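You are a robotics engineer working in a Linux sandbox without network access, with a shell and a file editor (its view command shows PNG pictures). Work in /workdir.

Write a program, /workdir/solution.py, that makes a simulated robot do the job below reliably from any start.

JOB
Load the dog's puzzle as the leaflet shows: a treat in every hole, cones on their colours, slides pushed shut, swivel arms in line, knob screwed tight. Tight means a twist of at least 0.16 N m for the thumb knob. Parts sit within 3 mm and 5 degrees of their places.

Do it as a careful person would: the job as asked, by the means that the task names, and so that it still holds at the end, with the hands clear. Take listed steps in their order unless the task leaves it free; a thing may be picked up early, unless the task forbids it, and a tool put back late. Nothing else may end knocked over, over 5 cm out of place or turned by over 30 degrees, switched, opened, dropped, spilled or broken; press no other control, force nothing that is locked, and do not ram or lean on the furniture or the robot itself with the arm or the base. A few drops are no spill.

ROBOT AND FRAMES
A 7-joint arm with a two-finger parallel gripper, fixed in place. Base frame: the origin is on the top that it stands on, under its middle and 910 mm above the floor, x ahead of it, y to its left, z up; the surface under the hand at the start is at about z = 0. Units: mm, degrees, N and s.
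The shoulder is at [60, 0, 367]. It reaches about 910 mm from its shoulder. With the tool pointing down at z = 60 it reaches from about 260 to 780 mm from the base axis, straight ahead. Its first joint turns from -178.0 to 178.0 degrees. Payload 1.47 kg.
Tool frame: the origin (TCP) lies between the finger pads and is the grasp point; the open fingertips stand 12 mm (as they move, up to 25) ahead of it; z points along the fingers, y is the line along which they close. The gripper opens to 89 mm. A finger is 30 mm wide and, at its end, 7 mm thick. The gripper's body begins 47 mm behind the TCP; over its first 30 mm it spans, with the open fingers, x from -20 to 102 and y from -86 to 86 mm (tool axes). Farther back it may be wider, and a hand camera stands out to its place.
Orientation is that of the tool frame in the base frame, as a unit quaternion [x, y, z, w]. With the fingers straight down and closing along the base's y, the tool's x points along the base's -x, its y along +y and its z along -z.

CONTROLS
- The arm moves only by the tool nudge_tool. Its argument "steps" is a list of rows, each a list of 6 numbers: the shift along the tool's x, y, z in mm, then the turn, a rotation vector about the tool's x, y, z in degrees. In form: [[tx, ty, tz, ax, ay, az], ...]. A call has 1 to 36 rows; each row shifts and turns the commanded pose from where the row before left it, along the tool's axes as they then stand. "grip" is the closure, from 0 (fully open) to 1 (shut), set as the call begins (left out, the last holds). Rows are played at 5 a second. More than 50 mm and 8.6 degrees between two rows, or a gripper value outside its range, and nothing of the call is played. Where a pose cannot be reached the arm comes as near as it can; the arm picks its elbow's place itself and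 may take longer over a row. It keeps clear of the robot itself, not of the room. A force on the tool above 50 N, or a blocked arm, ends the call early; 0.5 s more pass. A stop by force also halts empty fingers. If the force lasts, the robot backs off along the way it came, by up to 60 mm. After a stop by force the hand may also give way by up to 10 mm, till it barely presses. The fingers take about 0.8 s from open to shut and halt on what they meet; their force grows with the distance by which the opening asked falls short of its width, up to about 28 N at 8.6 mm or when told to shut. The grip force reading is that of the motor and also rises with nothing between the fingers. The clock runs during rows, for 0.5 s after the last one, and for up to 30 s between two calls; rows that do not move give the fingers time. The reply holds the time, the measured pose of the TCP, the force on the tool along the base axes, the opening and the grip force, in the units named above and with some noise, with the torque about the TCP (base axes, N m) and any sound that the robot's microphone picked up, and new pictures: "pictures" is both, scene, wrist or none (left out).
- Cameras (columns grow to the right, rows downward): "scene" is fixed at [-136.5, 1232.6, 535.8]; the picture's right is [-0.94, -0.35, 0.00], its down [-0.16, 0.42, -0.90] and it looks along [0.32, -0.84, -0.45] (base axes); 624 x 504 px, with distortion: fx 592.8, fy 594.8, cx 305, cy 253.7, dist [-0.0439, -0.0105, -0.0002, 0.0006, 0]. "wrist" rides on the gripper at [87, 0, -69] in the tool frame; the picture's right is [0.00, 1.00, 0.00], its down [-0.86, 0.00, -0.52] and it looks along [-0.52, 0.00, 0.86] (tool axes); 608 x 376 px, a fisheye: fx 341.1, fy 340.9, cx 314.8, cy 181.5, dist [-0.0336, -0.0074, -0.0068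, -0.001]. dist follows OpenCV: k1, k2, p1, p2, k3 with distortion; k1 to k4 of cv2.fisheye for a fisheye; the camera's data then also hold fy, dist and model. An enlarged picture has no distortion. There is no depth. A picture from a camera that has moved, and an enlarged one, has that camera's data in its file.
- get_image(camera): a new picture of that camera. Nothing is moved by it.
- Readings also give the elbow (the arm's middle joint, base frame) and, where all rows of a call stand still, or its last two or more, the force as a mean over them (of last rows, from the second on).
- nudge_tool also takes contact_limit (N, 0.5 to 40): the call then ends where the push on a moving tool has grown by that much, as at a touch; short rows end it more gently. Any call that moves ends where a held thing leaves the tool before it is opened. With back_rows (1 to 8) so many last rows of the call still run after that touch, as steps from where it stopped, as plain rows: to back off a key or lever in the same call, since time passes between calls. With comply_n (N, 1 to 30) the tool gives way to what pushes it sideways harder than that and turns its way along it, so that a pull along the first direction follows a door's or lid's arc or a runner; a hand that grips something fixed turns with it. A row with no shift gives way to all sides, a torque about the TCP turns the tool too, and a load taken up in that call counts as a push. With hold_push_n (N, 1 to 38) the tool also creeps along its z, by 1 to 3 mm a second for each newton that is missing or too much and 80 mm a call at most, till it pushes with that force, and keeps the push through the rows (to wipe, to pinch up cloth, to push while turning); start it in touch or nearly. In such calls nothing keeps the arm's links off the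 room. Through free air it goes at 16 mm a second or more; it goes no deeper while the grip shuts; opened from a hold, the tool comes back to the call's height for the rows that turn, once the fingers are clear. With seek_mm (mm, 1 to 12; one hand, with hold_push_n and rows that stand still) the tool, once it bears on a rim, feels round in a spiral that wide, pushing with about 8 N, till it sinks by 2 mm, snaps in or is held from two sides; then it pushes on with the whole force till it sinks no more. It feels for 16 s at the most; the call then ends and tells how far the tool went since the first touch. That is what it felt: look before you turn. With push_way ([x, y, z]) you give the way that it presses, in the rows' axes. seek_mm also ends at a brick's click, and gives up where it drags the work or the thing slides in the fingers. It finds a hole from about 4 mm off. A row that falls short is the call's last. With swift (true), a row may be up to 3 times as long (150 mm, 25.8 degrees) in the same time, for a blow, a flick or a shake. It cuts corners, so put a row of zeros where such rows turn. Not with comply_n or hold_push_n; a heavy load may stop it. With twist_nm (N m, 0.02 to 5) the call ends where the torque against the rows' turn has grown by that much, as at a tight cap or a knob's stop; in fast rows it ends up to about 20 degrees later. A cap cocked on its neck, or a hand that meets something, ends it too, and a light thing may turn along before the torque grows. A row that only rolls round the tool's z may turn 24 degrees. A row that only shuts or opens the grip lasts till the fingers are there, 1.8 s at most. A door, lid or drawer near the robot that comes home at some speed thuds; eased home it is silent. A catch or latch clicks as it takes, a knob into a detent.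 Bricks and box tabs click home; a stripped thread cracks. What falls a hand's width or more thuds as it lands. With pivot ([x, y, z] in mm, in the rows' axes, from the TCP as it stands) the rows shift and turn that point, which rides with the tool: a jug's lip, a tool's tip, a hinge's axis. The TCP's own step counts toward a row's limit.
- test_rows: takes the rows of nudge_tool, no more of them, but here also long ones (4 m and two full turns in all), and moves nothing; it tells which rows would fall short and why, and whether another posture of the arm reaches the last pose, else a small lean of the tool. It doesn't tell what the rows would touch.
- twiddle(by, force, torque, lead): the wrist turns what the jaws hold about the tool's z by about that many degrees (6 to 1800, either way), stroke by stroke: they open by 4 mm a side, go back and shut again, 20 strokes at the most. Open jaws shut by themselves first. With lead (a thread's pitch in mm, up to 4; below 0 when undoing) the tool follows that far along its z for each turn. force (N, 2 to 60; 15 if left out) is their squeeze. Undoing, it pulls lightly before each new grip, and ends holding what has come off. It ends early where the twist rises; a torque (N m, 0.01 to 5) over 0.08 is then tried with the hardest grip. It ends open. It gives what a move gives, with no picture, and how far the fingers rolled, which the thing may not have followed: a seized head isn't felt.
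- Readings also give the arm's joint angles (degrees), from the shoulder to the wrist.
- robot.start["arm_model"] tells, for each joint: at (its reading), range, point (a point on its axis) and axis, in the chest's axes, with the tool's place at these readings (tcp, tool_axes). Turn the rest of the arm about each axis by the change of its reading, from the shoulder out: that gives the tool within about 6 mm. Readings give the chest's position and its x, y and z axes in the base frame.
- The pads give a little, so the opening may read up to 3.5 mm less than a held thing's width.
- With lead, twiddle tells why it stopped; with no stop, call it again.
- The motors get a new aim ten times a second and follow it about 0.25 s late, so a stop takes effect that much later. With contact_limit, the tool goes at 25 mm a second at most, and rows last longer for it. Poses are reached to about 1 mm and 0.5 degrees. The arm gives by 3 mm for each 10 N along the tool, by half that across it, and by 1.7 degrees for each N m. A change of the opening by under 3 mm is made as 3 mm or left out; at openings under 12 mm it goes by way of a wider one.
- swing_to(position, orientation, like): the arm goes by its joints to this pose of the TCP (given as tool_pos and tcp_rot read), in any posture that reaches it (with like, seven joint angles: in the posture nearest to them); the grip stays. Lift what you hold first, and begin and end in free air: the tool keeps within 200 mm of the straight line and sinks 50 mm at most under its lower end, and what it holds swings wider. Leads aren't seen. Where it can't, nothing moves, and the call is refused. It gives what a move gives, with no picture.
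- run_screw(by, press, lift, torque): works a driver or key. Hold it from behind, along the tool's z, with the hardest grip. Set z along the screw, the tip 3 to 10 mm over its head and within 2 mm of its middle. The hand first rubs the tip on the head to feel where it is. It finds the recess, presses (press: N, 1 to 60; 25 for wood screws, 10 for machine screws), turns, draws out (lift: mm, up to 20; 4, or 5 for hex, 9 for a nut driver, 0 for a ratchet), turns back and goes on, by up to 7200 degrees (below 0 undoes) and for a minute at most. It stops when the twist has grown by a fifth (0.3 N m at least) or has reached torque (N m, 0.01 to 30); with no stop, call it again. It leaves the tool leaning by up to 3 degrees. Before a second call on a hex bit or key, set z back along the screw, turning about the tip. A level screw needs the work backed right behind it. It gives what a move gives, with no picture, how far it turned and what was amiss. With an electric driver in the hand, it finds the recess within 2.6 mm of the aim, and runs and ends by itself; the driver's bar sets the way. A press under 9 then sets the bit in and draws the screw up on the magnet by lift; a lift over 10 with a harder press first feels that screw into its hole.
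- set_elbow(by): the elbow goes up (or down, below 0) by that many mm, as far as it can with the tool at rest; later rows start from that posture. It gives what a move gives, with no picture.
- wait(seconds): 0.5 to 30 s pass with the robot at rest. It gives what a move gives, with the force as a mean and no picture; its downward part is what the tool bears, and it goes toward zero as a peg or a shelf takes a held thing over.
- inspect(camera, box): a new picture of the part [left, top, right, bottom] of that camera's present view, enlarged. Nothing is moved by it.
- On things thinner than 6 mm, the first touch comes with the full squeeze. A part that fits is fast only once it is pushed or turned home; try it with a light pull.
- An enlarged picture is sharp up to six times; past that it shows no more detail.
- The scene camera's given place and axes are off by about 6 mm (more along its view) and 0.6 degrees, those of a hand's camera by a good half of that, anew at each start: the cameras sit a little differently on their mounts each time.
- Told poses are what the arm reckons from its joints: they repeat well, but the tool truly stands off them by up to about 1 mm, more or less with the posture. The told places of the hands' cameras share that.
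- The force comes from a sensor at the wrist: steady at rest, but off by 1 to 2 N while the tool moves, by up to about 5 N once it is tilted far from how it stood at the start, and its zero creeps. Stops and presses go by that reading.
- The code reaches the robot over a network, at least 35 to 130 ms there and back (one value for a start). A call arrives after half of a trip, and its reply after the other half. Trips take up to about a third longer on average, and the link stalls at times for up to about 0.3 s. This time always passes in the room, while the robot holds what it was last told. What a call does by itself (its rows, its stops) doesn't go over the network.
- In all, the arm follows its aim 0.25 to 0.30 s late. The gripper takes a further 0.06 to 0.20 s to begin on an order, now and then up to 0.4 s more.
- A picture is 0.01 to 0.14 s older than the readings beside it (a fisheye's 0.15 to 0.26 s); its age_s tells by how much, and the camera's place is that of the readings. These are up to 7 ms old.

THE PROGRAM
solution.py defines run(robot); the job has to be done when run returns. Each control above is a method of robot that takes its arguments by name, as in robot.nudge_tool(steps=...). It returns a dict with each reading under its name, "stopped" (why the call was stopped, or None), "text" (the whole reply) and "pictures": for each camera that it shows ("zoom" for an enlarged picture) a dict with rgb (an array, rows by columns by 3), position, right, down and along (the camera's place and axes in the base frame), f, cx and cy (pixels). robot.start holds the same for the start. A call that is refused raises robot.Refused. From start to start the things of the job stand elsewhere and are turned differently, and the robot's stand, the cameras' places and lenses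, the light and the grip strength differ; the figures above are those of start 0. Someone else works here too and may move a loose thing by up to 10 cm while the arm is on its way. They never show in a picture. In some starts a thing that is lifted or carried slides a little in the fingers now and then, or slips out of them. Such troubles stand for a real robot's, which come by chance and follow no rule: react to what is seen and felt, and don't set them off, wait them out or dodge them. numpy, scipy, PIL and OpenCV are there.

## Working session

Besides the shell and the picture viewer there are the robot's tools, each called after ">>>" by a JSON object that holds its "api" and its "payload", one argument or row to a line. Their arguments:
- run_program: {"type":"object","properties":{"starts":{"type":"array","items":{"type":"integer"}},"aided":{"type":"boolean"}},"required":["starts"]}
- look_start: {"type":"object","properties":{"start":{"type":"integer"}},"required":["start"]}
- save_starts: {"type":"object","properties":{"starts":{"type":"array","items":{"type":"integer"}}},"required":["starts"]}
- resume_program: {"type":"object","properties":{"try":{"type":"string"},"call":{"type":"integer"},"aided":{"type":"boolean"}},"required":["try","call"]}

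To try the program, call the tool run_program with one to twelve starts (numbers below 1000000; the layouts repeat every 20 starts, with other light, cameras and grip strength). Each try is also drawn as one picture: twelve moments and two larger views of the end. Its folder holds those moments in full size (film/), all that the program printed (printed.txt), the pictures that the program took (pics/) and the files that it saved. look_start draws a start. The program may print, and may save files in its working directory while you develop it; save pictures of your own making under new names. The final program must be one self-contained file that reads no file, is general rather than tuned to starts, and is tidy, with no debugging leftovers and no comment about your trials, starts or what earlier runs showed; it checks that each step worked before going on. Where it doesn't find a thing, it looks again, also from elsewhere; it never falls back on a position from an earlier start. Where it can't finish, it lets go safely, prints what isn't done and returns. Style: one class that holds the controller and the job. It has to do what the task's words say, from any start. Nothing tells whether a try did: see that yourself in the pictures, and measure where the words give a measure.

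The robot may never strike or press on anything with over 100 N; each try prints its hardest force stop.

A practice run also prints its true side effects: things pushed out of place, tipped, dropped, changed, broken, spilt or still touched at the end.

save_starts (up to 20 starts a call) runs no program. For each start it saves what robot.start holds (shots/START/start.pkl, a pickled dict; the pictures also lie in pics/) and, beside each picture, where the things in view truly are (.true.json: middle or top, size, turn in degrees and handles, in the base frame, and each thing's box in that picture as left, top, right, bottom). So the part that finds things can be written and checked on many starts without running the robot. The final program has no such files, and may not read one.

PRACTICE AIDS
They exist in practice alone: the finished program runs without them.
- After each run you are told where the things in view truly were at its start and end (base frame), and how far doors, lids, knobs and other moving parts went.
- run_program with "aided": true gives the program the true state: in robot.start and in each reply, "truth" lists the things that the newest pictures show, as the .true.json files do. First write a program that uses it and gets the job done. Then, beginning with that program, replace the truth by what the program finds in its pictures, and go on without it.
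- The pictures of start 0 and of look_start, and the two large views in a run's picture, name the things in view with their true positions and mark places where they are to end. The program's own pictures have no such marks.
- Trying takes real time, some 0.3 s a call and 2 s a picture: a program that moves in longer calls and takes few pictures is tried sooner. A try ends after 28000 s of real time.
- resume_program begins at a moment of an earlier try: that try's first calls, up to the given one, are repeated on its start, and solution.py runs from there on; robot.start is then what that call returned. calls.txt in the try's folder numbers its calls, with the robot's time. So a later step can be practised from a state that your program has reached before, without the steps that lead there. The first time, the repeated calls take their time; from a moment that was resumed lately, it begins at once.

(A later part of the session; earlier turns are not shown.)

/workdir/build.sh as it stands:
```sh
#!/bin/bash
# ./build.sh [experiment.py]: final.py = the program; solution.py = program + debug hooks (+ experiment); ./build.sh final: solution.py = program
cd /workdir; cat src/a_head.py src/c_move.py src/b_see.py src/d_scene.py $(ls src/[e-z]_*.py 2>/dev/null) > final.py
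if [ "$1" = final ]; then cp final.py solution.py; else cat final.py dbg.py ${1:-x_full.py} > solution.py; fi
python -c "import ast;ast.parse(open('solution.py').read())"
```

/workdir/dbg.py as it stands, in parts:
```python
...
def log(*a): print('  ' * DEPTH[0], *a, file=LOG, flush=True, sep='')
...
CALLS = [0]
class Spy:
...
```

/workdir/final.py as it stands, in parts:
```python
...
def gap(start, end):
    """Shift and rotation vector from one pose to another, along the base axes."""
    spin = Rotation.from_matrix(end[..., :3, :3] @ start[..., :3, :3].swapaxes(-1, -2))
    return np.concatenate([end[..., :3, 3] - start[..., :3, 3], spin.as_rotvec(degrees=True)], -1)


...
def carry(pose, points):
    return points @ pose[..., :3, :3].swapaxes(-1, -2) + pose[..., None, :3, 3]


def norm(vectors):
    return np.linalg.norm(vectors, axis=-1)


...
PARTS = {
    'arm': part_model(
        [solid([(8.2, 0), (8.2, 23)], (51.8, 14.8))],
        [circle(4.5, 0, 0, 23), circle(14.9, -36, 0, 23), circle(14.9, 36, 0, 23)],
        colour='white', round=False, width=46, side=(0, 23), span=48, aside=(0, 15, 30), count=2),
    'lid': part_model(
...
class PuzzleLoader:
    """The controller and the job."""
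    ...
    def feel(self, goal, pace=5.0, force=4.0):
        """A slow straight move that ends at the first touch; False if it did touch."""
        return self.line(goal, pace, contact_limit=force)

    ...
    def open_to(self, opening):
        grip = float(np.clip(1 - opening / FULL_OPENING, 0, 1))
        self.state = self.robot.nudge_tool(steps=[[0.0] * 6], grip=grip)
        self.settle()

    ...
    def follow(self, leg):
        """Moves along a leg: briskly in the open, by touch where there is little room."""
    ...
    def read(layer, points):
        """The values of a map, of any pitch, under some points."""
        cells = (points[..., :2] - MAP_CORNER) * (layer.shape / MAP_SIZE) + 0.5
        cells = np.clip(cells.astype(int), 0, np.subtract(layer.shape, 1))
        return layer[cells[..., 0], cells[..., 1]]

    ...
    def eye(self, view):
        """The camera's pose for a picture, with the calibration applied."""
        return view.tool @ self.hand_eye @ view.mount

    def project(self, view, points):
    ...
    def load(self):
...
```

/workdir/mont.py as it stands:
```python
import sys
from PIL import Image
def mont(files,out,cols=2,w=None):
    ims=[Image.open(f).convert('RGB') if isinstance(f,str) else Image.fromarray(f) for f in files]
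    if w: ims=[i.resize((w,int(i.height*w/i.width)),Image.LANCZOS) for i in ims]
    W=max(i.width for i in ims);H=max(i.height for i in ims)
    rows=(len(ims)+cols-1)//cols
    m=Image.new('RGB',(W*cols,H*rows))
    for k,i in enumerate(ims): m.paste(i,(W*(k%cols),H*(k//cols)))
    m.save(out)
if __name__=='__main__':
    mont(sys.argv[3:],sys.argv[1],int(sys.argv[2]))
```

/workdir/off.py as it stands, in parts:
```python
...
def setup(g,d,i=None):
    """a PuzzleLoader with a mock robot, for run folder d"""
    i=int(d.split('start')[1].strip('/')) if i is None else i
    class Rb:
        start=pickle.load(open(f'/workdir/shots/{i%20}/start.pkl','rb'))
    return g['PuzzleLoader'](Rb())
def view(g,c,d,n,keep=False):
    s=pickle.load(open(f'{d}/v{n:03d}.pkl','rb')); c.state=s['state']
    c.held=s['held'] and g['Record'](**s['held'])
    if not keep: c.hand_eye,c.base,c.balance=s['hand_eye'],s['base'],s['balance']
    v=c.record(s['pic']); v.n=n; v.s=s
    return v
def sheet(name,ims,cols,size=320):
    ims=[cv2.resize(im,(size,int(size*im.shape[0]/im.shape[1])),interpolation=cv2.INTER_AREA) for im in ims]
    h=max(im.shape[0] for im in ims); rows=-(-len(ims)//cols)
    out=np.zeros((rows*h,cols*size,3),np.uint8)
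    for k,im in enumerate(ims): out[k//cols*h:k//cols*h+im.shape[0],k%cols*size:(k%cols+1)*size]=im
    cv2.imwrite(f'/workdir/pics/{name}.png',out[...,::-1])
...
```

```bash
cd /workdir; cat mkx.sh; cat x_res.py | head -40; ls runs | tr '\n' ' '
```

```text
#!/bin/bash
# mkx.sh SRC CALL LAST 'DROPS dict' ['extra code']
cd /workdir; cat x_res.py > x_tmp.py
cat >> x_tmp.py <<F

def run(robot):
    c, S, k = restored(robot, '$1', $2)
    DROPS.update(${4:-dict()})
    $5
    go_on(c, S, k, $3)
F
./build.sh x_tmp.py


def resumed(robot):
    r = Spy(robot); r.start = dict(robot.wait(seconds=0.5))
    r.start.update(pictures=robot.get_image(camera='wrist')['pictures'], arm_model={'at': [-23.97, 5.52, -2.6, 120.29, 0.34, 54.19, 153.3], 'range': [[-175.0, 175.0], [-116.0, 118.0], [-175.0, 175.0], [-3.0, 181.0], [-175.0, 175.0], [-95.0, 178.0], [-175.0, 175.0]], 'point': [[60.0, 0.0, 0.0], [60.0, 0.0, 0.0], [85.7, -11.4, 291.7], [132.5, -34.8, 286.6], [421.2, -179.9, 149.1], [421.2, -179.9, 149.1], [489.1, -214.0, 52.2]], 'axis': [[0.0, 0.0, 1.0], [0.4063, 0.9137, 0.0], [0.0879, -0.0391, 0.9954], [0.4471, 0.8945, -0.0044], [0.7243, -0.3649, -0.5849], [0.4502, 0.8929, 0.0004], [0.0004, 0.0003, -1.0]], 'slides': [False, False, False, False, False, False, False], 'tcp': [489.2, -214.0, -97.6], 'tool_axes': [[-1.0, 0.0009, -0.0004], [0.0009, 1.0, 0.0003], [0.0004, 0.0003, -1.0]]})
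    r.start['chest position'], r.start['chest axes'] = [0.1, 0.0, 367.0], [[1.0, -0.0002, 0.0], [0.0002, 1.0, 0.0], [0.0, 0.0, 1.0]]
    return PuzzleLoader(r)


def restored(robot, src, call):
    import glob
    c = resumed(robot); d = '/workdir/runs/' + src
    P = pickle.load(gzip.open([x for x in sorted(glob.glob(d + '/p*.pkl')) if int(x[-8:-4]) >= call][0]))
    V = pickle.load(open(d + '/v030.pkl', 'rb'))
    c.elbow_room = P['room'].astype(np.float32); c.ground = P["ground"]; c.tabletop = P['top']
    c.base, c.loose = P['base'], [Record(**p) for p in P['loose']]
    c.hand_eye, c.balance = V['hand_eye'], V['balance']
    S = list(leaflet()); k = [s.name for s in S].index(P['seat']); c.seated = S[:k]
    c.in_view = np.ones((690, 900), bool); c.in_the_open = c.elbow_room > 0; c.redraw(); c.strays.add(S[k].kind)
    return c, S, k


DROPS = {}
_line_up = PuzzleLoader.line_up
def line_up(self, seat, entry):
    k = [s.name for s in leaflet()].index(seat.name)
    if DROPS.get(k):
        dx, dy, h = DROPS[k].pop(0)
        self.travel(shift(*self.base[:3, :2] @ (dx, dy)) @ self.carrying(entry, seat.rim + h))
        self.open_to(PARTS[seat.kind].width + 6); self.state = self.robot.wait(seconds=1)
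        log(f'DROPPED {seat.name} {dx} {dy} {h}')
        return None
    return _line_up(self, seat, entry)
PuzzleLoader.line_up = line_up


def go_on(c, S, first, last):
    try:
        for seat in S[first:last + 1]:
            m = c.fill(seat); print(seat.name, round(m, 2), round(c.state['t']), end='; ')
002_start0 003_start0 004_start0 005_start0 005_start1 005_start2 005_start3 005_start4 005_start5 005_start6 005_start7 005_start8 005_start9 006_start10 006_start11 006_start12 006_start13 006_start14 006_start15 006_start16 006_start17 006_start18 006_start19 007_start6 008_start6 009_start6 010_start6 011_start6 012_start1 012_start15 012_start6 013_start0 013_start1 013_start18 013_start5 013_start7 013_start9 014_start1 015_start11 015_start17 015_start5 015_start7 015_start8 015_start9 016_start8 017_start8 018_start1 019_start11 019_start2 019_start3 019_start7 019_start8 019_start9 020_start8 021_start8 022_start3 023_start3 024_start2 025_start14 026_start12 026_start14 026_start3 026_start4 026_start8 026_start9 027_start8 028_start21 028_start25 028_start30 028_start33 028_start35 028_start37 028_start39 029_start37 030_start37 031_start33 032_start33 033_start33 034_start37 035_start37 036_start40 036_start42 036_start46 036_start47 036_start56 036_start58 037_start43 037_start45 037_start48 037_start49 037_start51 037_start57 038_start48 039_start43 040_start50 040_start52 040_start54 040_start55 040_start63 040_start68 041_start61 041_start64 041_start73 041_start77 041_start79 041_start88 
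```

```bash
cd /workdir; cat > x_stress.py <<'E'


RNG = [None]; DONE = set(); CUR = [None]
_fill2 = PuzzleLoader.fill
def fill2(self, seat):
    CUR[0] = seat.name if RNG[0].random() < (0.2 if seat.kind == 'treat' else 0.35) else None
    return _fill2(self, seat)
PuzzleLoader.fill = fill2
_travel2 = PuzzleLoader.travel
def travel2(self, goal):
    if not (self.held and CUR[0] and norm(gap(self.aim, goal)[:2]) > 60): return _travel2(self, goal)
    legs = []; self.follow = lambda leg: legs.append(leg) or True
    _travel2(self, goal); del self.follow
    if not legs: return False
    CUR[0] = None; k = RNG[0].integers(1, sum(len(l.poses) for l in legs) + 1)
    for leg in legs:
        if k <= len(leg.poses): self.feel(leg.poses[:k], 30, 10); break
        k -= len(leg.poses)
        if not self.follow(leg): break
    self.open_to(PARTS[self.held.kind].width + 6); self.state = self.robot.wait(seconds=1)
    log(f'DROPPED {self.held.kind} at {self.aim[:3,3]} local {carry(np.linalg.inv(self.base), self.aim[None,:3,3])[0]} #{CALLS[0]}')
    return False
PuzzleLoader.travel = travel2


def run(robot):
    RNG[0] = np.random.default_rng(int(robot.start['pictures']['wrist']['rgb'].sum()))
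    c = PuzzleLoader(Spy(robot))
    try: c.load()
    except Exception: log(traceback.format_exc()); print('CRASH', traceback.format_exc()[-300:])
    print(c.state['t'], 's', CALLS[0], 'calls', round(time.process_time()), 'cpu')
E
./build.sh x_stress.py; df -h /workdir | tail -1
```

```text
/dev/vda        252G   25G   57G  31% /
```

>>> {"api": "run_program", "payload": {
  "starts": [102,103,105,106,107,109]
}}

```text
start 102: the program ran to its end; ended at 2720 s after 1699 calls; force stops 0; side effects: none; picture: runs/042_start102/film.png
truly, at the start (base frame, mm): dog puzzle base middle [246.0, 91.0, 52.0], turned -94.0 degrees; dog treat middle [454.0, 262.0, 8.0], turned 23.0 degrees; dog treat middle [493.0, 519.0, 8.0], turned 90.0 degrees; dog treat middle [171.0, 501.0, 18.0], turned 83.0 degrees; dog treat middle [8.0, 362.0, 8.0], turned -39.0 degrees; dog treat middle [335.0, 548.0, 18.0], turned 3.0 degrees; dog treat middle [432.0, 313.0, 8.0], turned 100.0 degrees; dog treat middle [175.0, 598.0, 18.0], turned 71.0 degrees; dog treat middle [231.0, 659.0, 8.0], turned -21.0 degrees; dog treat middle [74.0, 266.0, 8.0], turned -12.0 degrees; dog treat middle [113.0, 394.0, 8.0], turned -133.0 degrees; red cone middle [393.0, 418.0, 35.0], turned 38.0 degrees; yellow cone middle [126.0, 305.0, 25.0], turned 88.0 degrees; green cone middle [311.0, 433.0, 35.0], turned 33.0 degrees; blue cone middle [459.0, 168.0, 25.0], turned 162.0 degrees; slide cover middle [466.0, -364.0, 14.0], turned 59.0 degrees
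truly, at the end (base frame, mm): dog puzzle base middle [246.0, 91.0, 52.0], turned -94.0 degrees; dog treat middle [173.0, 13.0, 15.0], turned 5.0 degrees; red cone middle [259.0, 200.0, 49.0], turned 15.0 degrees; yellow cone middle [323.0, 196.0, 49.0], turned 71.0 degrees; green cone middle [308.0, -25.0, 49.0], turned 32.0 degrees; blue cone middle [242.0, -19.0, 49.0], turned 64.0 degrees; slide cover middle [235.0, -221.0, 24.0], turned 77.0 degrees; slide cover middle [185.0, 176.0, 40.0], turned 86.0 degrees; swivel arm middle [286.0, 88.0, 46.0], turned -95.0 degrees; swivel arm middle [286.0, 88.0, 69.0], turned -94.0 degrees; swivel cover middle [286.0, 88.0, 86.0], turned 86.0 degrees; thumb knob middle [286.0, 88.0, 104.0], turned -12.0 degrees; dog puzzle leaflet middle [631.0, 230.0, 133.0], turned -99.0 degrees
A part has slipped from the fingers (treat).
A part has slipped from the fingers (treat).
A part has slipped from the fingers (slide).
A part has slipped from the fingers (green).
A part has slipped from the fingers (yellow).
A part has slipped from the fingers (treat).
The puzzle is loaded.
2719.8 s 1699 calls 329 cpu

start 103: the program ran to its end; ended at 1005 s after 709 calls; force stops 0; side effects: none; picture: runs/042_start103/film.png
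truly, at the start (base frame, mm): dog puzzle base middle [220.0, 235.0, 52.0], turned -90.0 degrees; dog treat middle [124.0, 651.0, 18.0], turned 93.0 degrees; dog treat middle [33.0, 531.0, 8.0], turned -110.0 degrees; dog treat middle [228.0, 448.0, 8.0], turned -18.0 degrees; dog treat middle [134.0, 596.0, 18.0], turned 1.0 degrees; dog treat middle [338.0, 517.0, 8.0], turned -22.0 degrees; dog treat middle [427.0, 645.0, 8.0], turned 28.0 degrees; dog treat middle [365.0, 699.0, 18.0], turned 136.0 degrees; dog treat middle [-14.0, 647.0, 8.0], turned -115.0 degrees; dog treat middle [132.0, 723.0, 18.0], turned 87.0 degrees; dog treat middle [398.0, 357.0, 8.0], turned -80.0 degrees; red cone middle [117.0, 451.0, 25.0], turned -95.0 degrees; yellow cone middle [331.0, 448.0, 25.0], turned 27.0 degrees; green cone middle [13.0, 398.0, 25.0], turned 115.0 degrees; blue cone middle [282.0, 672.0, 35.0], turned 111.0 degrees; slide cover middle [407.0, 24.0, 14.0], turned 79.0 degrees
truly, at the end (base frame, mm): dog puzzle base middle [236.0, 231.0, 52.0], turned -91.0 degrees; dog treat middle [124.0, 651.0, 18.0], turned 93.0 degrees; dog treat middle [172.0, 153.0, 15.0], turned 152.0 degrees; dog treat middle [239.0, 122.0, 27.0], turned -13.0 degrees; dog treat middle [308.0, 341.0, 27.0], turned 3.0 degrees; dog treat middle [305.0, 121.0, 27.0], turned -33.0 degrees; dog treat middle [243.0, 341.0, 27.0], turned 33.0 degrees; dog treat middle [-14.0, 647.0, 8.0], turned -115.0 degrees; dog treat middle [132.0, 723.0, 18.0], turned 87.0 degrees; dog treat middle [355.0, 258.0, 8.0], turned -9.0 degrees; red cone middle [117.0, 451.0, 25.0], turned -95.0 degrees; yellow cone middle [377.0, 386.0, 25.0], turned 24.0 degrees; green cone middle [13.0,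 398.0, 25.0], turned 115.0 degrees; blue cone middle [282.0, 672.0, 35.0], turned 111.0 degrees; slide cover middle [170.0, 313.0, 40.0], turned 89.0 degrees; slide cover middle [314.0, 53.0, 35.0], turned -103.0 degrees
A part has slipped from the fingers (treat).
A part has slipped from the fingers (slide).
Not done: right slide, blue cone, green cone, yellow cone, red cone, lower swivel arm, left treat in the lower arm, right treat in the lower arm, upper swivel arm, left treat in the upper arm, right treat in the upper arm, lid, knob
1004.5 s 709 calls 159 cpu

start 105: the program ran to its end; ended at 2107 s after 1289 calls; force stops 0; side effects: none; picture: runs/042_start105/film.png
truly, at the start (base frame, mm): dog puzzle base middle [270.0, 185.0, 52.0], turned -90.0 degrees; dog treat middle [93.0, 241.0, 8.0], turned -66.0 degrees; dog treat middle [262.0, 372.0, 8.0], turned 83.0 degrees; dog treat middle [94.0, 398.0, 8.0], turned -9.0 degrees; dog treat middle [514.0, 565.0, 8.0], turned 28.0 degrees; dog treat middle [49.0, 617.0, 8.0], turned -50.0 degrees; dog treat middle [541.0, 660.0, 8.0], turned -6.0 degrees; dog treat middle [445.0, 352.0, 8.0], turned 16.0 degrees; dog treat middle [307.0, 723.0, 11.0], turned -3.0 degrees; dog treat middle [349.0, 385.0, 8.0], turned -146.0 degrees; dog treat middle [199.0, 408.0, 8.0], turned -101.0 degrees; red cone middle [230.0, 636.0, 35.0], turned -74.0 degrees; yellow cone middle [292.0, 546.0, 35.0], turned 87.0 degrees; green cone middle [21.0, 516.0, 25.0], turned 21.0 degrees; blue cone middle [352.0, 613.0, 35.0], turned 40.0 degrees; slide cover middle [272.0, -231.0, 24.0], turned -71.0 degrees
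truly, at the end (base frame, mm): dog puzzle base middle [270.0, 185.0, 52.0], turned -90.0 degrees; red cone middle [275.0, 296.0, 49.0], turned -113.0 degrees; yellow cone middle [340.0, 295.0, 49.0], turned -25.0 degrees; green cone middle [340.0, 75.0, 49.0], turned 12.0 degrees; blue cone middle [274.0, 75.0, 49.0], turned 81.0 degrees; slide cover middle [205.0, 266.0, 40.0], turned 90.0 degrees; slide cover middle [205.0, 104.0, 40.0], turned -90.0 degrees; swivel arm middle [310.0, 185.0, 46.0], turned -90.0 degrees; swivel arm middle [310.0, 186.0, 69.0], turned -90.0 degrees; swivel cover middle [309.0, 185.0, 86.0], turned 90.0 degrees; thumb knob middle [310.0, 185.0, 104.0], turned -146.0 degrees; dog puzzle leaflet middle [618.0, 305.0, 133.0], turned -98.0 degrees
A part has slipped from the fingers (slide).
A part has slipped from the fingers (green).
A part has slipped from the fingers (yellow).
A part has slipped from the fingers (knob).
The puzzle is loaded.
2107.2 s 1289 calls 234 cpu

start 106: the program ran to its end; ended at 3998 s after 2704 calls; force stops 0; side effects: none; picture: runs/042_start106/film.png
truly, at the start (base frame, mm): dog puzzle base middle [313.0, 127.0, 52.0], turned -89.0 degrees; dog treat middle [42.0, 601.0, 8.0], turned 10.0 degrees; dog treat middle [74.0, 369.0, 8.0], turned -9.0 degrees; dog treat middle [142.0, 741.0, 8.0], turned -29.0 degrees; dog treat middle [77.0, 303.0, 8.0], turned 55.0 degrees; dog treat middle [302.0, 344.0, 8.0], turned -51.0 degrees; dog treat middle [474.0, 354.0, 8.0], turned -142.0 degrees; dog treat middle [263.0, 657.0, 18.0], turned 117.0 degrees; dog treat middle [237.0, 369.0, 8.0], turned -75.0 degrees; dog treat middle [196.0, 580.0, 18.0], turned -132.0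 degrees; dog treat middle [454.0, 292.0, 8.0], turned 68.0 degrees; red cone middle [-2.0, 444.0, 25.0], turned -136.0 degrees; yellow cone middle [288.0, 454.0, 35.0], turned -104.0 degrees; green cone middle [508.0, 594.0, 25.0], turned 113.0 degrees; blue cone middle [426.0, 638.0, 35.0], turned 8.0 degrees; slide cover middle [476.0, -272.0, 14.0], turned 148.0 degrees
truly, at the end (base frame, mm): dog puzzle base middle [313.0, 127.0, 52.0], turned -89.0 degrees; dog treat middle [42.0, 601.0, 8.0], turned 10.0 degrees; dog treat middle [142.0, 741.0, 8.0], turned -29.0 degrees; dog treat middle [353.0, 167.0, 65.0], turned 45.0 degrees; dog treat middle [263.0, 657.0, 18.0], turned 117.0 degrees; red cone middle [316.0, 238.0, 49.0], turned -138.0 degrees; yellow cone middle [381.0, 239.0, 49.0], turned -83.0 degrees; green cone middle [387.0, 18.0, 49.0], turned -78.0 degrees; blue cone middle [320.0, 17.0, 49.0], turned -123.0 degrees; slide cover middle [246.0, 207.0, 40.0], turned 91.0 degrees; slide cover middle [250.0, 45.0, 40.0], turned 91.0 degrees; swivel arm middle [354.0, 128.0, 46.0], turned 91.0 degrees; swivel arm middle [399.0, -127.0, 22.0], turned -15.0 degrees; swivel cover middle [297.0, -265.0, 15.0], turned -97.0 degrees; dog puzzle leaflet middle [642.0, 234.0, 133.0], turned -86.0 degrees
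A part has slipped from the fingers (treat).
A part has slipped from the fingers (slide).
A part has slipped from the fingers (blue).
A part has slipped from the fingers (green).
A part has slipped from the fingers (yellow).
A part has slipped from the fingers (arm).
Not done: left treat in the lower arm, right treat in the lower arm, upper swivel arm, left treat in the upper arm, right treat in the upper arm, lid, knob
3997.5 s 2703 calls 550 cpu

start 107: the program ran to its end; ended at 1026 s after 730 calls; force stops 0; side effects: none; picture: runs/042_start107/film.png
truly, at the start (base frame, mm): dog puzzle base middle [278.0, 145.0, 52.0], turned -80.0 degrees; dog treat middle [566.0, 607.0, 8.0], turned 46.0 degrees; dog treat middle [461.0, 445.0, 8.0], turned 178.0 degrees; dog treat middle [195.0, 619.0, 18.0], turned -83.0 degrees; dog treat middle [44.0, 324.0, 8.0], turned -57.0 degrees; dog treat middle [225.0, 519.0, 18.0], turned -19.0 degrees; dog treat middle [510.0, 523.0, 8.0], turned -29.0 degrees; dog treat middle [209.0, 361.0, 8.0], turned -168.0 degrees; dog treat middle [172.0, 559.0, 18.0], turned 137.0 degrees; dog treat middle [241.0, 642.0, 18.0], turned 110.0 degrees; dog treat middle [9.0, 533.0, 8.0], turned -77.0 degrees; red cone middle [285.0, 359.0, 25.0], turned -153.0 degrees; yellow cone middle [134.0, 743.0, 25.0], turned 67.0 degrees; green cone middle [442.0, 385.0, 25.0], turned -39.0 degrees; blue cone middle [358.0, 405.0, 25.0], turned 148.0 degrees; slide cover middle [246.0, -228.0, 24.0], turned -91.0 degrees
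truly, at the end (base frame, mm): dog puzzle base middle [278.0, 145.0, 52.0], turned -80.0 degrees; dog treat middle [566.0, 607.0, 8.0], turned 46.0 degrees; dog treat middle [461.0, 445.0, 8.0], turned 178.0 degrees; dog treat middle [302.0, 37.0, 48.0], turned -64.0 degrees; dog treat middle [44.0, 324.0, 8.0], turned -57.0 degrees; dog treat middle [149.0, 357.0, 24.0], turned -135.0 degrees; dog treat middle [510.0, 523.0, 8.0], turned -29.0 degrees; dog treat middle [147.0, 359.0, 8.0], turned -153.0 degrees; dog treat middle [370.0, 53.0, 31.0], turned -45.0 degrees; dog treat middle [299.0, 37.0, 30.0], turned -155.0 degrees; dog treat middle [9.0, 533.0, 8.0], turned -77.0 degrees; red cone middle [285.0, 359.0, 25.0], turned -153.0 degrees; yellow cone middle [134.0, 743.0, 25.0], turned 67.0 degrees; green cone middle [442.0, 385.0, 25.0], turned -39.0 degrees; blue cone middle [358.0, 405.0, 25.0], turned 148.0 degrees; slide cover middle [246.0, -228.0, 24.0], turned -91.0 degrees
A part has slipped from the fingers (treat).
Not done: treat under the blue cone, treat under the green cone, treat under the yellow cone, treat under the red cone, treat under the left slide, treat under the right slide, left slide, right slide, blue cone, green cone, yellow cone, red cone, lower swivel arm, left treat in the lower arm, right treat in the lower arm, upper swivel arm, left treat in the upper arm, right treat in the upper arm, lid, knob
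1025.5 s 730 calls 165 cpu

start 109: the program ran to its end; ended at 1008 s after 715 calls; force stops 0; side effects: none; picture: runs/042_start109/film.png
truly, at the start (base frame, mm): dog puzzle base middle [266.0, 98.0, 52.0], turned -87.0 degrees; dog treat middle [172.0, 465.0, 18.0], turned -87.0 degrees; dog treat middle [127.0, 705.0, 8.0], turned 47.0 degrees; dog treat middle [137.0, 304.0, 8.0], turned 130.0 degrees; dog treat middle [107.0, 355.0, 8.0], turned 8.0 degrees; dog treat middle [278.0, 293.0, 8.0], turned -139.0 degrees; dog treat middle [416.0, 88.0, 8.0], turned -76.0 degrees; dog treat middle [208.0, 578.0, 18.0], turned -117.0 degrees; dog treat middle [161.0, 534.0, 18.0], turned -166.0 degrees; dog treat middle [53.0, 648.0, 8.0], turned 28.0 degrees; red cone middle [16.0, 231.0, 25.0], turned -124.0 degrees; yellow cone middle [7.0, 456.0, 25.0], turned -162.0 degrees; green cone middle [38.0, 338.0, 25.0], turned -37.0 degrees; blue cone middle [448.0, 443.0, 21.0], turned 33.0 degrees; slide cover middle [206.0, -350.0, 14.0], turned -29.0 degrees; slide cover middle [210.0, -120.0, 24.0], turned -123.0 degrees
truly, at the end (base frame, mm): dog puzzle base middle [266.0, 98.0, 52.0], turned -87.0 degrees; dog treat middle [265.0, 209.0, 27.0], turned -91.0 degrees; dog treat middle [127.0, 705.0, 8.0], turned 47.0 degrees; dog treat middle [278.0, -13.0, 27.0], turned 67.0 degrees; dog treat middle [342.0, -8.0, 27.0], turned 11.0 degrees; dog treat middle [330.0, 213.0, 27.0], turned -129.0 degrees; dog treat middle [416.0, 88.0, 8.0], turned -76.0 degrees; dog treat middle [207.0, 14.0, 15.0], turned 166.0 degrees; dog treat middle [53.0, 648.0, 8.0], turned 28.0 degrees; red cone middle [16.0, 231.0, 25.0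], turned -124.0 degrees; yellow cone middle [7.0, 456.0, 25.0], turned -162.0 degrees; green cone middle [38.0, 338.0, 25.0], turned -37.0 degrees; blue cone middle [448.0, 443.0, 21.0], turned 33.0 degrees; slide cover middle [258.0, -78.0, 26.0], turned 8.0 degrees; slide cover middle [195.0, 176.0, 40.0], turned -87.0 degrees; swivel arm middle [324.0, -350.0, 12.0], turned 3.0 degrees
A part has slipped from the fingers (treat).
A part has slipped from the fingers (treat).
A part has slipped from the fingers (slide).
Not done: right slide, blue cone, green cone, yellow cone, red cone, lower swivel arm, left treat in the lower arm, right treat in the lower arm, upper swivel arm, left treat in the upper arm, right treat in the upper arm, lid, knob
1007.7 s 715 calls 161 cpu
```

```bash
cd /workdir; for s in 102 103 106 107 109; do echo == $s; grep -n "DROPPED" runs/042_start$s/log.txt | sed 's/  */ /g' | cut -c1-120; done; grep -n ">fill right slide" runs/042_start102/log.txt; sed -n '/>fill right slide/,/^<fill/p' runs/042_start102/log.txt | grep -v "fit see_held\|see_base" | cut -c1-170 | tail -22
```

```text
== 102
58: DROPPED treat at [406.4 90.1 140.5] local [-11.7 160.3 140.4] #131
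286: DROPPED treat at [252.8 386.5 116.9] local [-296. -13.6 116.5] #436
385: DROPPED slide at [ 235.2 -212.5 119.5] local [302.5 11.5 119.4] #569
534: DROPPED green at [332.6 5.6 160.4] local [ 77.7 92.5 160.3] #775
620: DROPPED yellow at [207.6 284.5 109.7] local [-191.4 -51.9 109.5] #894
863: DROPPED treat at [294. 437.2 166.8] local [-348.7 23.7 166.6] #1236
== 103
34: DROPPED treat at [329.1 233.2 146.8] local [ -3. 92.4 147. ] #101
398: DROPPED slide at [319.8 66.2 161.4] local [165. 85.3 161.3] #552
== 106
127: DROPPED treat at [182.3 301.3 105.6] local [-176.8 -126.7 105.4] #221
299: DROPPED slide at [304.1 47.9 145.1] local [ 78.3 -10.8 144.6] #451
470: DROPPED blue at [337.2 412.3 161.7] local [-285.1 30.1 161.5] #691
618: DROPPED green at [493.3 564.8 88. ] local [-433.5 190.8 87.4] #875
915: DROPPED yellow at [305. 431. 101.7] local [-304.3 -2.1 101.6] #1250
1034: DROPPED arm at [353.3 89.7 194.2] local [ 38.1 40. 193.9] #1413
== 107
25: DROPPED treat at [307.2 54.6 154.9] local [ 93.3 12.5 154.7] #95
== 109
91: DROPPED treat at [234.3 471.5 112. ] local [-374.7 -14.6 112.1] #178
186: DROPPED treat at [191.2 493.2 100.7] local [-398.6 -55.5 100.7] #309
403: DROPPED slide at [284.5 -98.5 130.9] local [196.7 8.7 130.7] #591
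473:>fill right slide @1067.5 #692
>fill right slide @1067.5 #692
  >check right slide @1067.5 #692
    fit see_seat [v191] 0.43 n1 first 0.43 
    fit see_seat [v193] 0.62 n1 first 0.62 [ 0.8 -1.   0.3 -2.3 -0.3  0.2]
  <check -> {kind=slide pose=<[175.7  13.   26.8] y-93.8 t2.4> merit=2.00 misfit=0.67} (0.8)
<fill -> 0.67 (0.8)
```

```bash
cd /workdir; cat show.py; sed -n 370,473p runs/042_start102/log.txt | grep -v "fit see_held\|see_base" | cut -c1-150 | grep "fill\|study\|check\|pick\|DROP\|see_seat\|look" 
```

```text
"""show.py RUN n[:h|:b|:l|:s<seat idx>] ... : views with overlays (h held refit, b base, l loose parts)"""
from off import *
import sys
exec(open('final.py').read());G=globals()
d=sorted(glob.glob(f'runs/{sys.argv[1]}*'),key=len)[0];c=setup(G,d);ims=[]
for a in sys.argv[2:]:
    n,_,what=a.partition(':');v=view(G,c,d,int(n));im=(255*(v.rgb/255.)**.7).astype(np.uint8)
    if im.shape[0]<im.shape[1]: im=np.vstack([im,np.zeros((im.shape[1]-im.shape[0],)+im.shape[1:],np.uint8)])
    if 'h' in what:
        m=PARTS[c.held.kind];v.hand=v.hand[:9];p0=v.tool@c.held.offset;draw(c,v,m,p0,im=im,col=(255,0,0))
        p,s=c.fit(m,p0,[v],(4,3,2,1.2,.8,.5),slack=(4,1,4,1,8,1),axes=v.tool[:3,:3]);draw(c,v,m,p,im=im);print(n,round(s,2),gap(c.held.offset,np.linalg.inv(v.tool)@p))
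    if 'b' in what: draw(c,v,BASE,c.base,im=im)
    if 'l' in what:
        for p in v.s['loose']:
            if (p['pose'][:3,3]-c.eye(v)[:3,3])@c.eye(v)[:3,2]>0: draw(c,v,PARTS[p['kind']],p['pose'],im=im)
    if what[:1]=='s': s=list(leaflet())[int(what[1:])];draw(c,v,PARTS[s.kind],c.base@s.pose,im=im)
    cv2.putText(im,n,(5,25),0,.8,(255,255,0),2);ims.append(im)
cols=min(len(ims),3 if len(ims)<7 else 4);sheet('a',ims,cols,min(608,1500//cols))
  >study {kind=slide pose=<[ 466.7 -363.3   -0.3] y58.5 t0.7> merit=1.79} @805.0 #538
  <study -> {kind=slide pose=<[ 466.7 -364.2   -0.3] y58.7 t0.0> merit=2.00} (4.0)
  >pick {kind=slide pose=<[ 466.7 -364.2   -0.3] y58.7 t0.0> merit=2.00} {cost=16.26 hold=<[-4.3  7.5 39.7] y120.0 t20.0> direct=True} @822.3 #549
    fit pick [v156] 0.94 d[-0.9  0.1 -0.3  0.   0.   0. ]
  <pick -> True (0.3)
      DROPPED slide at [ 235.2 -212.5  119.5] local [302.5  11.5 119.4] #569
  >check left slide @871.6 #571
    fit see_seat [v159] 0.38 n1 first 0.38 
    fit see_seat [v161] 0.38 n1 first 0.38 
    fit see_seat [v163] 0.45 n1 first 0.45 
  <check -> {kind=slide pose=<[185.2 174.9  26.1] y-94.1 t0.0> merit=2.00 misfit=inf} (1.2)
  >look_round 0 @884.7 #584
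  <look_round -> True (13.5)
  >study {kind=slide pose=<[ 455.6 -118.8    0.3] y102.0 t0.3> merit=1.76} @933.5 #623
  <study -> {kind=slide pose=<[ 456.9 -119.1   -0.8] y101.8 t0.0> merit=2.00} (4.0)
  >pick {kind=slide pose=<[ 456.9 -119.1   -0.8] y101.8 t0.0> merit=2.00} {cost=15.86 hold=<[-4.3  7.5 39.7] y120.0 t20.0> direct=True} @964.8 #635
    fit pick [v180] 0.97 d[-1.4 -0.7  0.4 -0.   0.   0. ]
  <pick -> True (0.3)
      >check left slide @1066.3 #687
        fit see_seat [v187] 0.88 n1 first 0.88 [-0.8  0.2 -0.6 -0.   0.2  0.6]
      <check -> {kind=slide pose=<[185.2 175.1  25.6] y-93.4 t0.2> merit=2.00 misfit=0.35} (0.2)
  >check left slide @1067.5 #690
    fit see_seat [v189] 0.77 n1 first 0.77 [-0.7  0.6 -0.3  0.1  0.2  2.9]
  <check -> {kind=slide pose=<[185.4 175.5  25.9] y-91.2 t0.2> merit=2.00 misfit=0.83} (0.2)
<fill -> 0.83 (35.1)
>fill right slide @1067.5 #692
```

```bash
cd /workdir; python show.py 042_start102 191:s7 193:s7
```

```text
(no output)
```

View /workdir/pics/a.png

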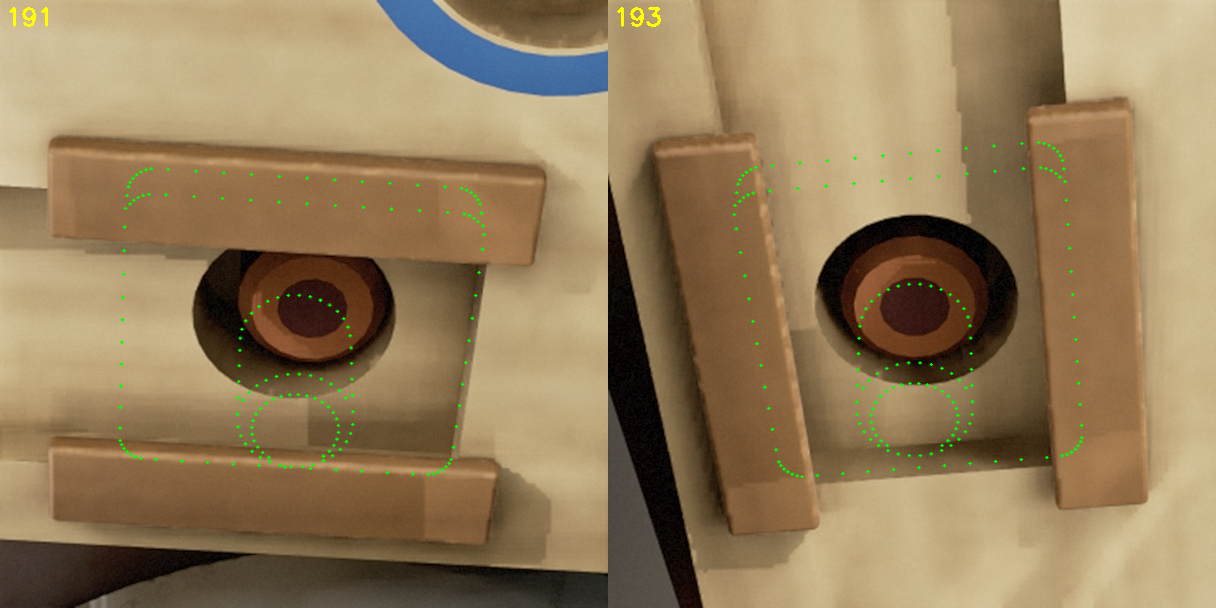

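```bash
cd /workdir; sed -n '398,$p' runs/042_start103/log.txt | grep -v "fit see_held\|see_base\|see_seat" | cut -c1-170 | head -40; echo; sed -n '403,$p' runs/042_start109/log.txt | grep -v "fit see_held\|see_base\|see_seat" | cut -c1-170 | head -40
```

```text
      DROPPED slide at [319.8  66.2 161.4] local [165.   85.3 161.3] #552
    <line_up -> None (0.2)
    see_held  -> False (0.3)
  <place -> None (0.5)
  >check right slide @780.9 #554
  <check -> {kind=slide pose=<[169.6 152.6  26. ] y-90.6 t0.0> merit=2.00 misfit=inf} (1.1)
  >look_round 0 @793.5 #566
    . #567 nudge_tool g=0.00 [170.6, 152.6, 189.4] F[-0.6, -0.1, -0.2] w89.0 0.1N   
    leg curved tight False/30 cost 236 4s -> True <[-90.3 413.6 420. ] y110.0 t12.0>
  <look_round -> True (11.8)
  >make_room  @838.5 #603
  <make_room -> None (0.0)
  >look_round 20 @838.5 #603
    . #604 nudge_tool g=0.00 [-79.2, 521.8, 419.9] F[-0.6, -0.4, -0.4] w89.0 0.0N   
  <look_round -> True (11.1)
  >study {kind=slide pose=<[308.8  57.7   3.8] y4.8 t3.0> merit=0.97} @886.6 #636
    measure {kind=slide pose=<[318.2  49.4   8.3] y152.3 t2.6> merit=1.00} [v184,v186] -> 0.30 (0.5)
  <study -> None (7.4)
  >look_round 10 @917.3 #653
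    . #654 nudge_tool g=0.00 [353.5, 61.6, 167.7] F[-0.5, 0.1, -0.6] w89.0 0.1N   
  <look_round -> True (11.1)
  >study {kind=slide pose=<[307.8  61.1   2.3] y7.9 t5.6> merit=0.97} @962.2 #688
    measure {kind=slide pose=<[307.8  61.1   2.3] y7.9 t5.6> merit=0.97} [v198,v200] -> 0.29 (0.5)
    measure {kind=slide pose=<[316.8  53.4   2.8] y-3.0 t0.0> merit=0.97} [v200,v202] -> 0.36 (0.5)
    measure {kind=slide pose=<[308.1  55.3   5.9] y0.3 t3.8> merit=0.97} [v202,v204] -> 0.34 (0.4)
  <study -> None (8.4)
<fill -> inf (55.6)

      DROPPED slide at [284.5 -98.5 130.9] local [196.7   8.7 130.7] #591
    <line_up -> None (0.2)
    see_held  -> False (0.3)
  <place -> None (0.5)
  >check right slide @831.7 #593
  <check -> {kind=slide pose=<[204.3  14.2  26.2] y-87.2 t0.0> merit=2.00 misfit=inf} (1.2)
  >look_round 0 @846.3 #607
    . #608 nudge_tool g=0.00 [186.2, -91.7, 145.4] F[0.0, 0.7, 0.1] w88.9 0.1N   
    leg curved tight False/12 cost 164 2s -> True <[-90.4 413.4 420. ] y110.0 t12.0>
    leg curved tight False/12 cost 730 3s -> True <[-79.7 521.5 420. ] y105.0 t40.0>
  <look_round -> True (12.9)
  >make_room  @893.5 #647
  <make_room -> None (0.0)
  >look_round 20 @893.5 #647
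    . #648 nudge_tool g=0.00 [528.3, -270.0, 419.9] F[-0.8, 1.1, 0.4] w88.9 0.1N   
  <look_round -> True (12.1)
  >look_round 10 @945.6 #681
    . #682 nudge_tool g=0.00 [407.0, -414.0, 420.0] F[-0.5, 0.9, 0.6] w88.9 0.1N   
  <look_round -> True (11.4)
<fill -> inf (42.9)
```

```bash
cd /workdir; python - <<'E'
from off import *
exec(open('final.py').read());G=globals()
ims=[]
d='runs/042_start103';c=setup(G,d)
for n in (184,200): ims.append((255*(view(G,c,d,n).rgb/255.)**.7).astype(np.uint8))
d='runs/042_start109';c=setup(G,d);P=np.array([[258,-78,26.]]);best=[]
for f in sorted(glob.glob(d+'/v*.pkl')):
    v=view(G,c,d,int(f[-7:-4]))
    if v.s['call']>592 and v.fisheye is not None:
        u=c.project(v,P)[0]
        if 60<u[0]<540 and 50<u[1]<300: best.append((norm(c.eye(v)[:3,3]-P[0]),v,u))
for _,v,u in sorted(best,key=lambda b:b[0])[:2]:
    x,y=u.astype(int); ims.append(cv2.resize((255*(v.rgb[y-45:y+45,x-45:x+45]/255.)**.7).astype(np.uint8),(400,400),interpolation=cv2.INTER_CUBIC))
sheet('a',ims,4,350)
E
sed -n '1034,$p' runs/042_start106/log.txt | grep -v "fit see_held\|see_base\|see_seat\|  \. #\|best_\|lower <\|make_room\|line_up" | cut -c1-150 | head -70
```

```text
      DROPPED arm at [353.3  89.7 194.2] local [ 38.1  40.  193.9] #1413
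    see_held  -> False (0.3)
  <place -> None (0.7)
  >check lower swivel arm @2329.9 #1415
  <check -> {kind=arm pose=<[352.5 127.7  34.2] y-88.8 t0.0> merit=2.00 misfit=inf} (1.7)
  >look_round 0 @2338.9 #1425
    leg curved tight False/9 cost 146 2s -> True <[-90.4 413.8 420. ] y110.0 t12.0>
  <look_round -> True (9.0)
  >study {kind=arm pose=<[344.2  45.8  39.5] y83.7 t8.3> merit=1.17} @2386.7 #1463
    measure {kind=arm pose=<[344.2  45.8  39.5] y83.7 t8.3> merit=1.17} [v396,v398] -> 0.28 (0.6)
    measure {kind=arm pose=<[346.8  43.8  48.2] y83.9 t11.6> merit=1.17} [v398,v400] -> 0.51 (0.6)
    measure {kind=arm pose=<[350.8  39.9  58.6] y89.9 t21.7> merit=1.17} [v400,v402] -> 0.72 (0.6)
  <study -> {kind=arm pose=<[351.7  42.3  58.9] y91.8 t24.3> merit=2.00} (8.2)
  plan {kind=arm pose=<[351.7  42.3  58.9] y91.8 t24.3> merit=2.00} lower swivel arm 1 -> {cost=12.07 hold=<[-4.1  0.  37. ] y0.0 t10.0> direct=True} 
  >pick {kind=arm pose=<[351.7  42.3  58.9] y91.8 t24.3> merit=2.00} {cost=12.07 hold=<[-4.1  0.  37. ] y0.0 t10.0> direct=True} @2417.0 #1480
    fit pick [v403] 0.62 d[ 0.7 -1.2 -0.   0.  -0.  -0.1]
  <pick -> True (0.2)
  >place lower swivel arm @2440.3 #1492
      see_held  -> True (0.3)
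  <place -> None (0.8)
  >check lower swivel arm @2460.3 #1507
  <check -> {kind=arm pose=<[353.6 127.5  34.1] y-88.7 t0.4> merit=2.00 misfit=0.32} (0.4)
<fill -> 0.32 (24.9)
>fill left treat in the lower arm @2461.5 #1510
  >check left treat in the lower arm @2461.5 #1510
  <check -> {kind=treat pose=<[352.1 163.9  38.7] y-88.8 t0.0> merit=2.00 misfit=inf} (2.1)
  >study {kind=treat pose=<[181.4 302.7   1.2] y0.5 t1.8> merit=1.90} @2474.2 #1522
    measure {kind=treat pose=<[181.4 302.7   1.2] y0.5 t1.8> merit=1.90} [v415,v417] -> 0.70 (1.1)
  <study -> {kind=treat pose=<[182.6 302.4  -0.6] y3.2 t0.0> merit=2.00} (3.3)
  plan {kind=treat pose=<[182.6 302.4  -0.6] y3.2 t0.0> merit=2.00} left treat in the lower arm 0 -> {cost=24.87 hold=<[ 5.   0.  31.1] y0.0 t0.0> dir
  >pick {kind=treat pose=<[182.6 302.4  -0.6] y3.2 t0.0> merit=2.00} {cost=24.87 hold=<[ 5.   0.  31.1] y0.0 t0.0> direct=True} @2489.2 #1532
    fit pick [v418] 0.75 d[ 0.7 -1.1 -0.  -0.  -0.  -0. ]
  <pick -> True (0.2)
  >place left treat in the lower arm @2509.7 #1545
      see_held  -> True (0.1)
  <place -> None (0.6)
  >check left treat in the lower arm @2528.7 #1561
  <check -> {kind=treat pose=<[352.2 163.8  38.7] y-88.8 t0.0> merit=2.00 misfit=inf} (2.1)
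  >look_round 0 @2540.7 #1573
    leg curved tight False/11 cost 162 2s -> True <[-90.4 413.8 420. ] y110.0 t12.0>
  <look_round -> True (9.1)
  >check lower swivel arm @2590.3 #1613
  <check -> {kind=arm pose=<[353.8 127.4  34.2] y-88.7 t0.2> merit=2.00 misfit=0.22} (0.6)
  >study {kind=treat pose=<[350.4 166.5  58.3] y-0.5 t0.2> merit=1.53} @2604.0 #1618
    measure {kind=treat pose=<[350.4 166.5  58.3] y-0.5 t0.2> merit=1.53} [v443,v445] -> 0.60 (1.3)
  <study -> {kind=treat pose=<[351.  165.8  57.5] y4.3 t0.0> merit=2.00} (6.0)
  plan {kind=treat pose=<[351.  165.8  57.5] y4.3 t0.0> merit=2.00} left treat in the lower arm 1 -> {cost=24.44 hold=<[ 8.   0.  31.1] y0.0 t0.0> dir
  >pick {kind=treat pose=<[351.  165.8  57.5] y4.3 t0.0> merit=2.00} {cost=24.44 hold=<[ 8.   0.  31.1] y0.0 t0.0> direct=True} @2613.5 #1626
    fit pick [v446] 0.65 d[ 0.5  0.1 -0.1 -0.  -0.  -0. ]
  <pick -> True (0.3)
  >place left treat in the lower arm @2647.2 #1648
      see_held  -> True (0.2)
      see_held  -> True (0.2)
      see_held  -> True (0.1)
      see_held  -> True (0.2)
  <place -> None (1.7)
  >check left treat in the lower arm @2691.5 #1692
  <check -> {kind=treat pose=<[352.1 163.6  38.9] y-88.8 t0.0> merit=2.00 misfit=inf} (2.2)
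  >look_round 0 @2702.2 #1704
    leg curved tight False/14 cost 149 3s -> True <[-90.4 413.8 420. ] y110.0 t12.0>
  <look_round -> True (9.4)
  >check lower swivel arm @2754.8 #1745
  <check -> {kind=arm pose=<[353.8 127.3  34.7] y-88.7 t0.2> merit=2.00 misfit=0.24} (0.6)
  >study {kind=treat pose=<[351.1 166.5  57.8] y2.2 t1.1> merit=1.54} @2767.9 #1750
    measure {kind=treat pose=<[351.1 166.5  57.8] y2.2 t1.1> merit=1.54} [v476,v478] -> 0.62 (1.2)
  <study -> {kind=treat pose=<[351.4 165.6  57.4] y6.5 t0.0> merit=2.00} (6.4)
  plan {kind=treat pose=<[351.4 165.6  57.4] y6.5 t0.0> merit=2.00} left treat in the lower arm 2 -> {cost=24.45 hold=<[ 8.   0.  31.1] y0.0 t0.0> dir
  >pick {kind=treat pose=<[351.4 165.6  57.4] y6.5 t0.0> merit=2.00} {cost=24.45 hold=<[ 8.   0.  31.1] y0.0 t0.0> direct=True} @2777.3 #1758
    fit pick [v479] 0.65 d[ 0.6 -0.2 -0.1 -0.  -0.  -0. ]
  <pick -> True (0.2)
```

View /workdir/pics/a.png

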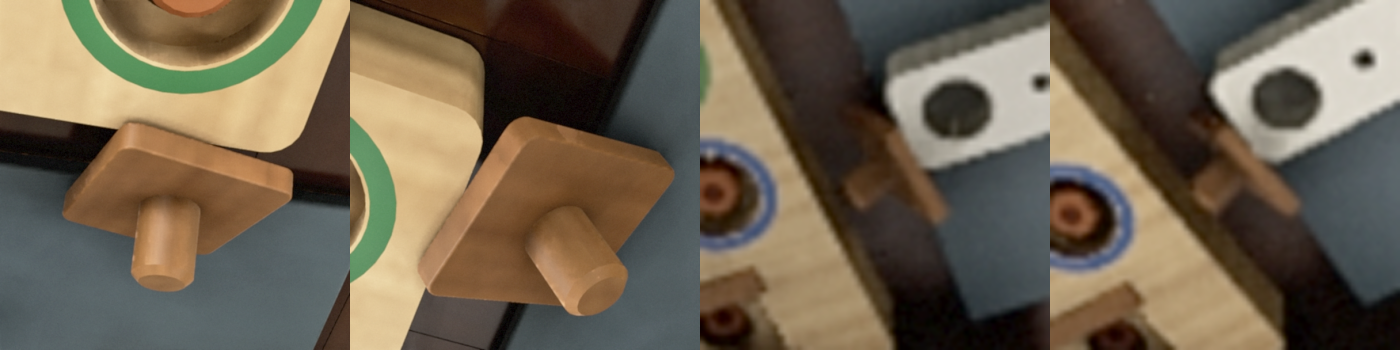

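```bash
cd /workdir; sed -n '25,$p' runs/042_start107/log.txt | grep -v "fit see_held\|see_base\|  \. #\|best_\|lower <\|make_room\|line_up\|>study\|>pick\|>check\|leg \|<look\|see_held\|measure" | sed 's/  */ /g; s/kind=treat pose=//; s/treat under the blue cone//' | cut -c1-120 | head -60
```

```text
 DROPPED treat at [307.2 54.6 154.9] local [ 93.3 12.5 154.7] #95
 <place -> None (0.5)
 fit see_seat [v27] 0.46 n31 first 0.41 
 fit see_seat [v29] 0.41 n31 first 0.3 
 fit see_seat [v31] 0.49 n31 first 0.3 
 <check -> {<[302.8 36.7 18.5] y-79.7 t0.0> merit=2.00 misfit=inf} (1.7)
 >look_round 0 @186.2 #109
 <study -> {<[305.5 32.6 30.3] y-50.8 t90.1> merit=2.00} (4.3)
 plan {<[305.5 32.6 30.3] y-50.8 t90.1> merit=2.00}  1 -> None (0.4)
 >drag {<[305.5 32.6 30.3] y-50.8 t90.1> merit=2.00} [0. 0. 0.] @255.5 #158
 <drag -> None (0.0)
 fit see_seat [v49] 0.48 n31 first 0.3 
 fit see_seat [v51] 0.53 n31 first 0.3 
 fit see_seat [v53] 0.45 n31 first 0.32 
 <check -> {<[301.9 37.2 18.4] y-79.7 t0.0> merit=2.00 misfit=inf} (2.1)
 <study -> {<[304.9 32.4 30.7] y129.2 t90.0> merit=2.00} (3.9)
 plan {<[304.9 32.4 30.7] y129.2 t90.0> merit=2.00}  2 -> None (0.4)
 >drag {<[304.9 32.4 30.7] y129.2 t90.0> merit=2.00} [0. 0. 0.] @282.7 #182
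 <drag -> None (0.0)
 fit see_seat [v59] 0.49 n31 first 0.31 
 fit see_seat [v61] 0.44 n31 first 0.33 
 fit see_seat [v63] 0.54 n31 first 0.37 
 <check -> {<[302.4 36. 18.2] y-79.7 t0.1> merit=2.00 misfit=inf} (1.9)
 <study -> {<[305.6 33. 30.7] y129.0 t90.0> merit=2.00} (3.2)
 plan {<[305.6 33. 30.7] y129.0 t90.0> merit=2.00}  3 -> None (0.4)
 >drag {<[305.6 33. 30.7] y129.0 t90.0> merit=2.00} [0. 0. 0.] @303.9 #202
 <drag -> None (0.0)
 fit see_seat [v69] 0.44 n31 first 0.32 
 fit see_seat [v71] 0.44 n31 first 0.39 
 fit see_seat [v73] 0.48 n31 first 0.36 
 <check -> {<[303.3 36.5 18.7] y-79.7 t0.1> merit=2.00 misfit=inf} (1.8)
 <study -> {<[208.5 360.2 -0.3] y-2.7 t0.0> merit=2.00} (3.6)
 plan {<[208.5 360.2 -0.3] y-2.7 t0.0> merit=2.00}  4 -> {cost=24.25 hold=<[ 1.9 0. 30.8] y0.0 t10.0> direct=True} (1.3)
 fit pick [v78] 0.96 d[ 0.5 -0.2 0.1 -0. 0. -0. ]
 <pick -> True (0.2)
 >place  @350.6 #236
 <place -> None (0.6)
 fit see_seat [v83] 0.43 n31 first 0.27 
 fit see_seat [v85] 0.61 n31 first 0.43 
 fit see_seat [v87] 0.41 n31 first 0.19 
 <check -> {<[302.3 36.6 18.4] y-79.7 t0.0> merit=2.00 misfit=inf} (1.9)
 >look_round 0 @379.0 #263
 <study -> {<[225.3 518.1 10.3] y-0.8 t0.0> merit=2.00} (4.0)
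 plan {<[225.3 518.1 10.3] y-0.8 t0.0> merit=2.00}  5 -> {cost=23.79 hold=<[ 4.4 0. 30.8] y0.0 t10.0> direct=True} (1.3)
 fit pick [v104] 0.95 d[ 0.2 -0.1 -0.1 -0. -0. 0. ]
 <pick -> True (0.2)
 >place  @501.8 #327
 <place -> None (4.6)
 >set_aside @547.3 #382
 <set_aside -> True (1.1)
 fit see_seat [v131] 0.45 n31 first 0.26 
 fit see_seat [v133] 0.49 n31 first 0.32 
 fit see_seat [v135] 0.48 n31 first 0.41 
 <check -> {<[302.2 36.5 18.4] y-79.6 t0.0> merit=2.00 misfit=inf} (2.1)
 <study -> None (6.8)
 <study -> {<[195.3 618.5 10.2] y0.4 t0.0> merit=2.00} (3.7)
 plan {<[195.3 618.5 10.2] y0.4 t0.0> merit=2.00}  6 -> {cost=25.00 hold=<[-6.9 0. 30.8] y0.0 t10.0> direct=True} (1.2)
 fit pick [v148] 0.83 d[ 0.3 -0.2 -0. -0. 0. -0. ]
 <pick -> True (0.2)
 >place  @635.4 #445
```

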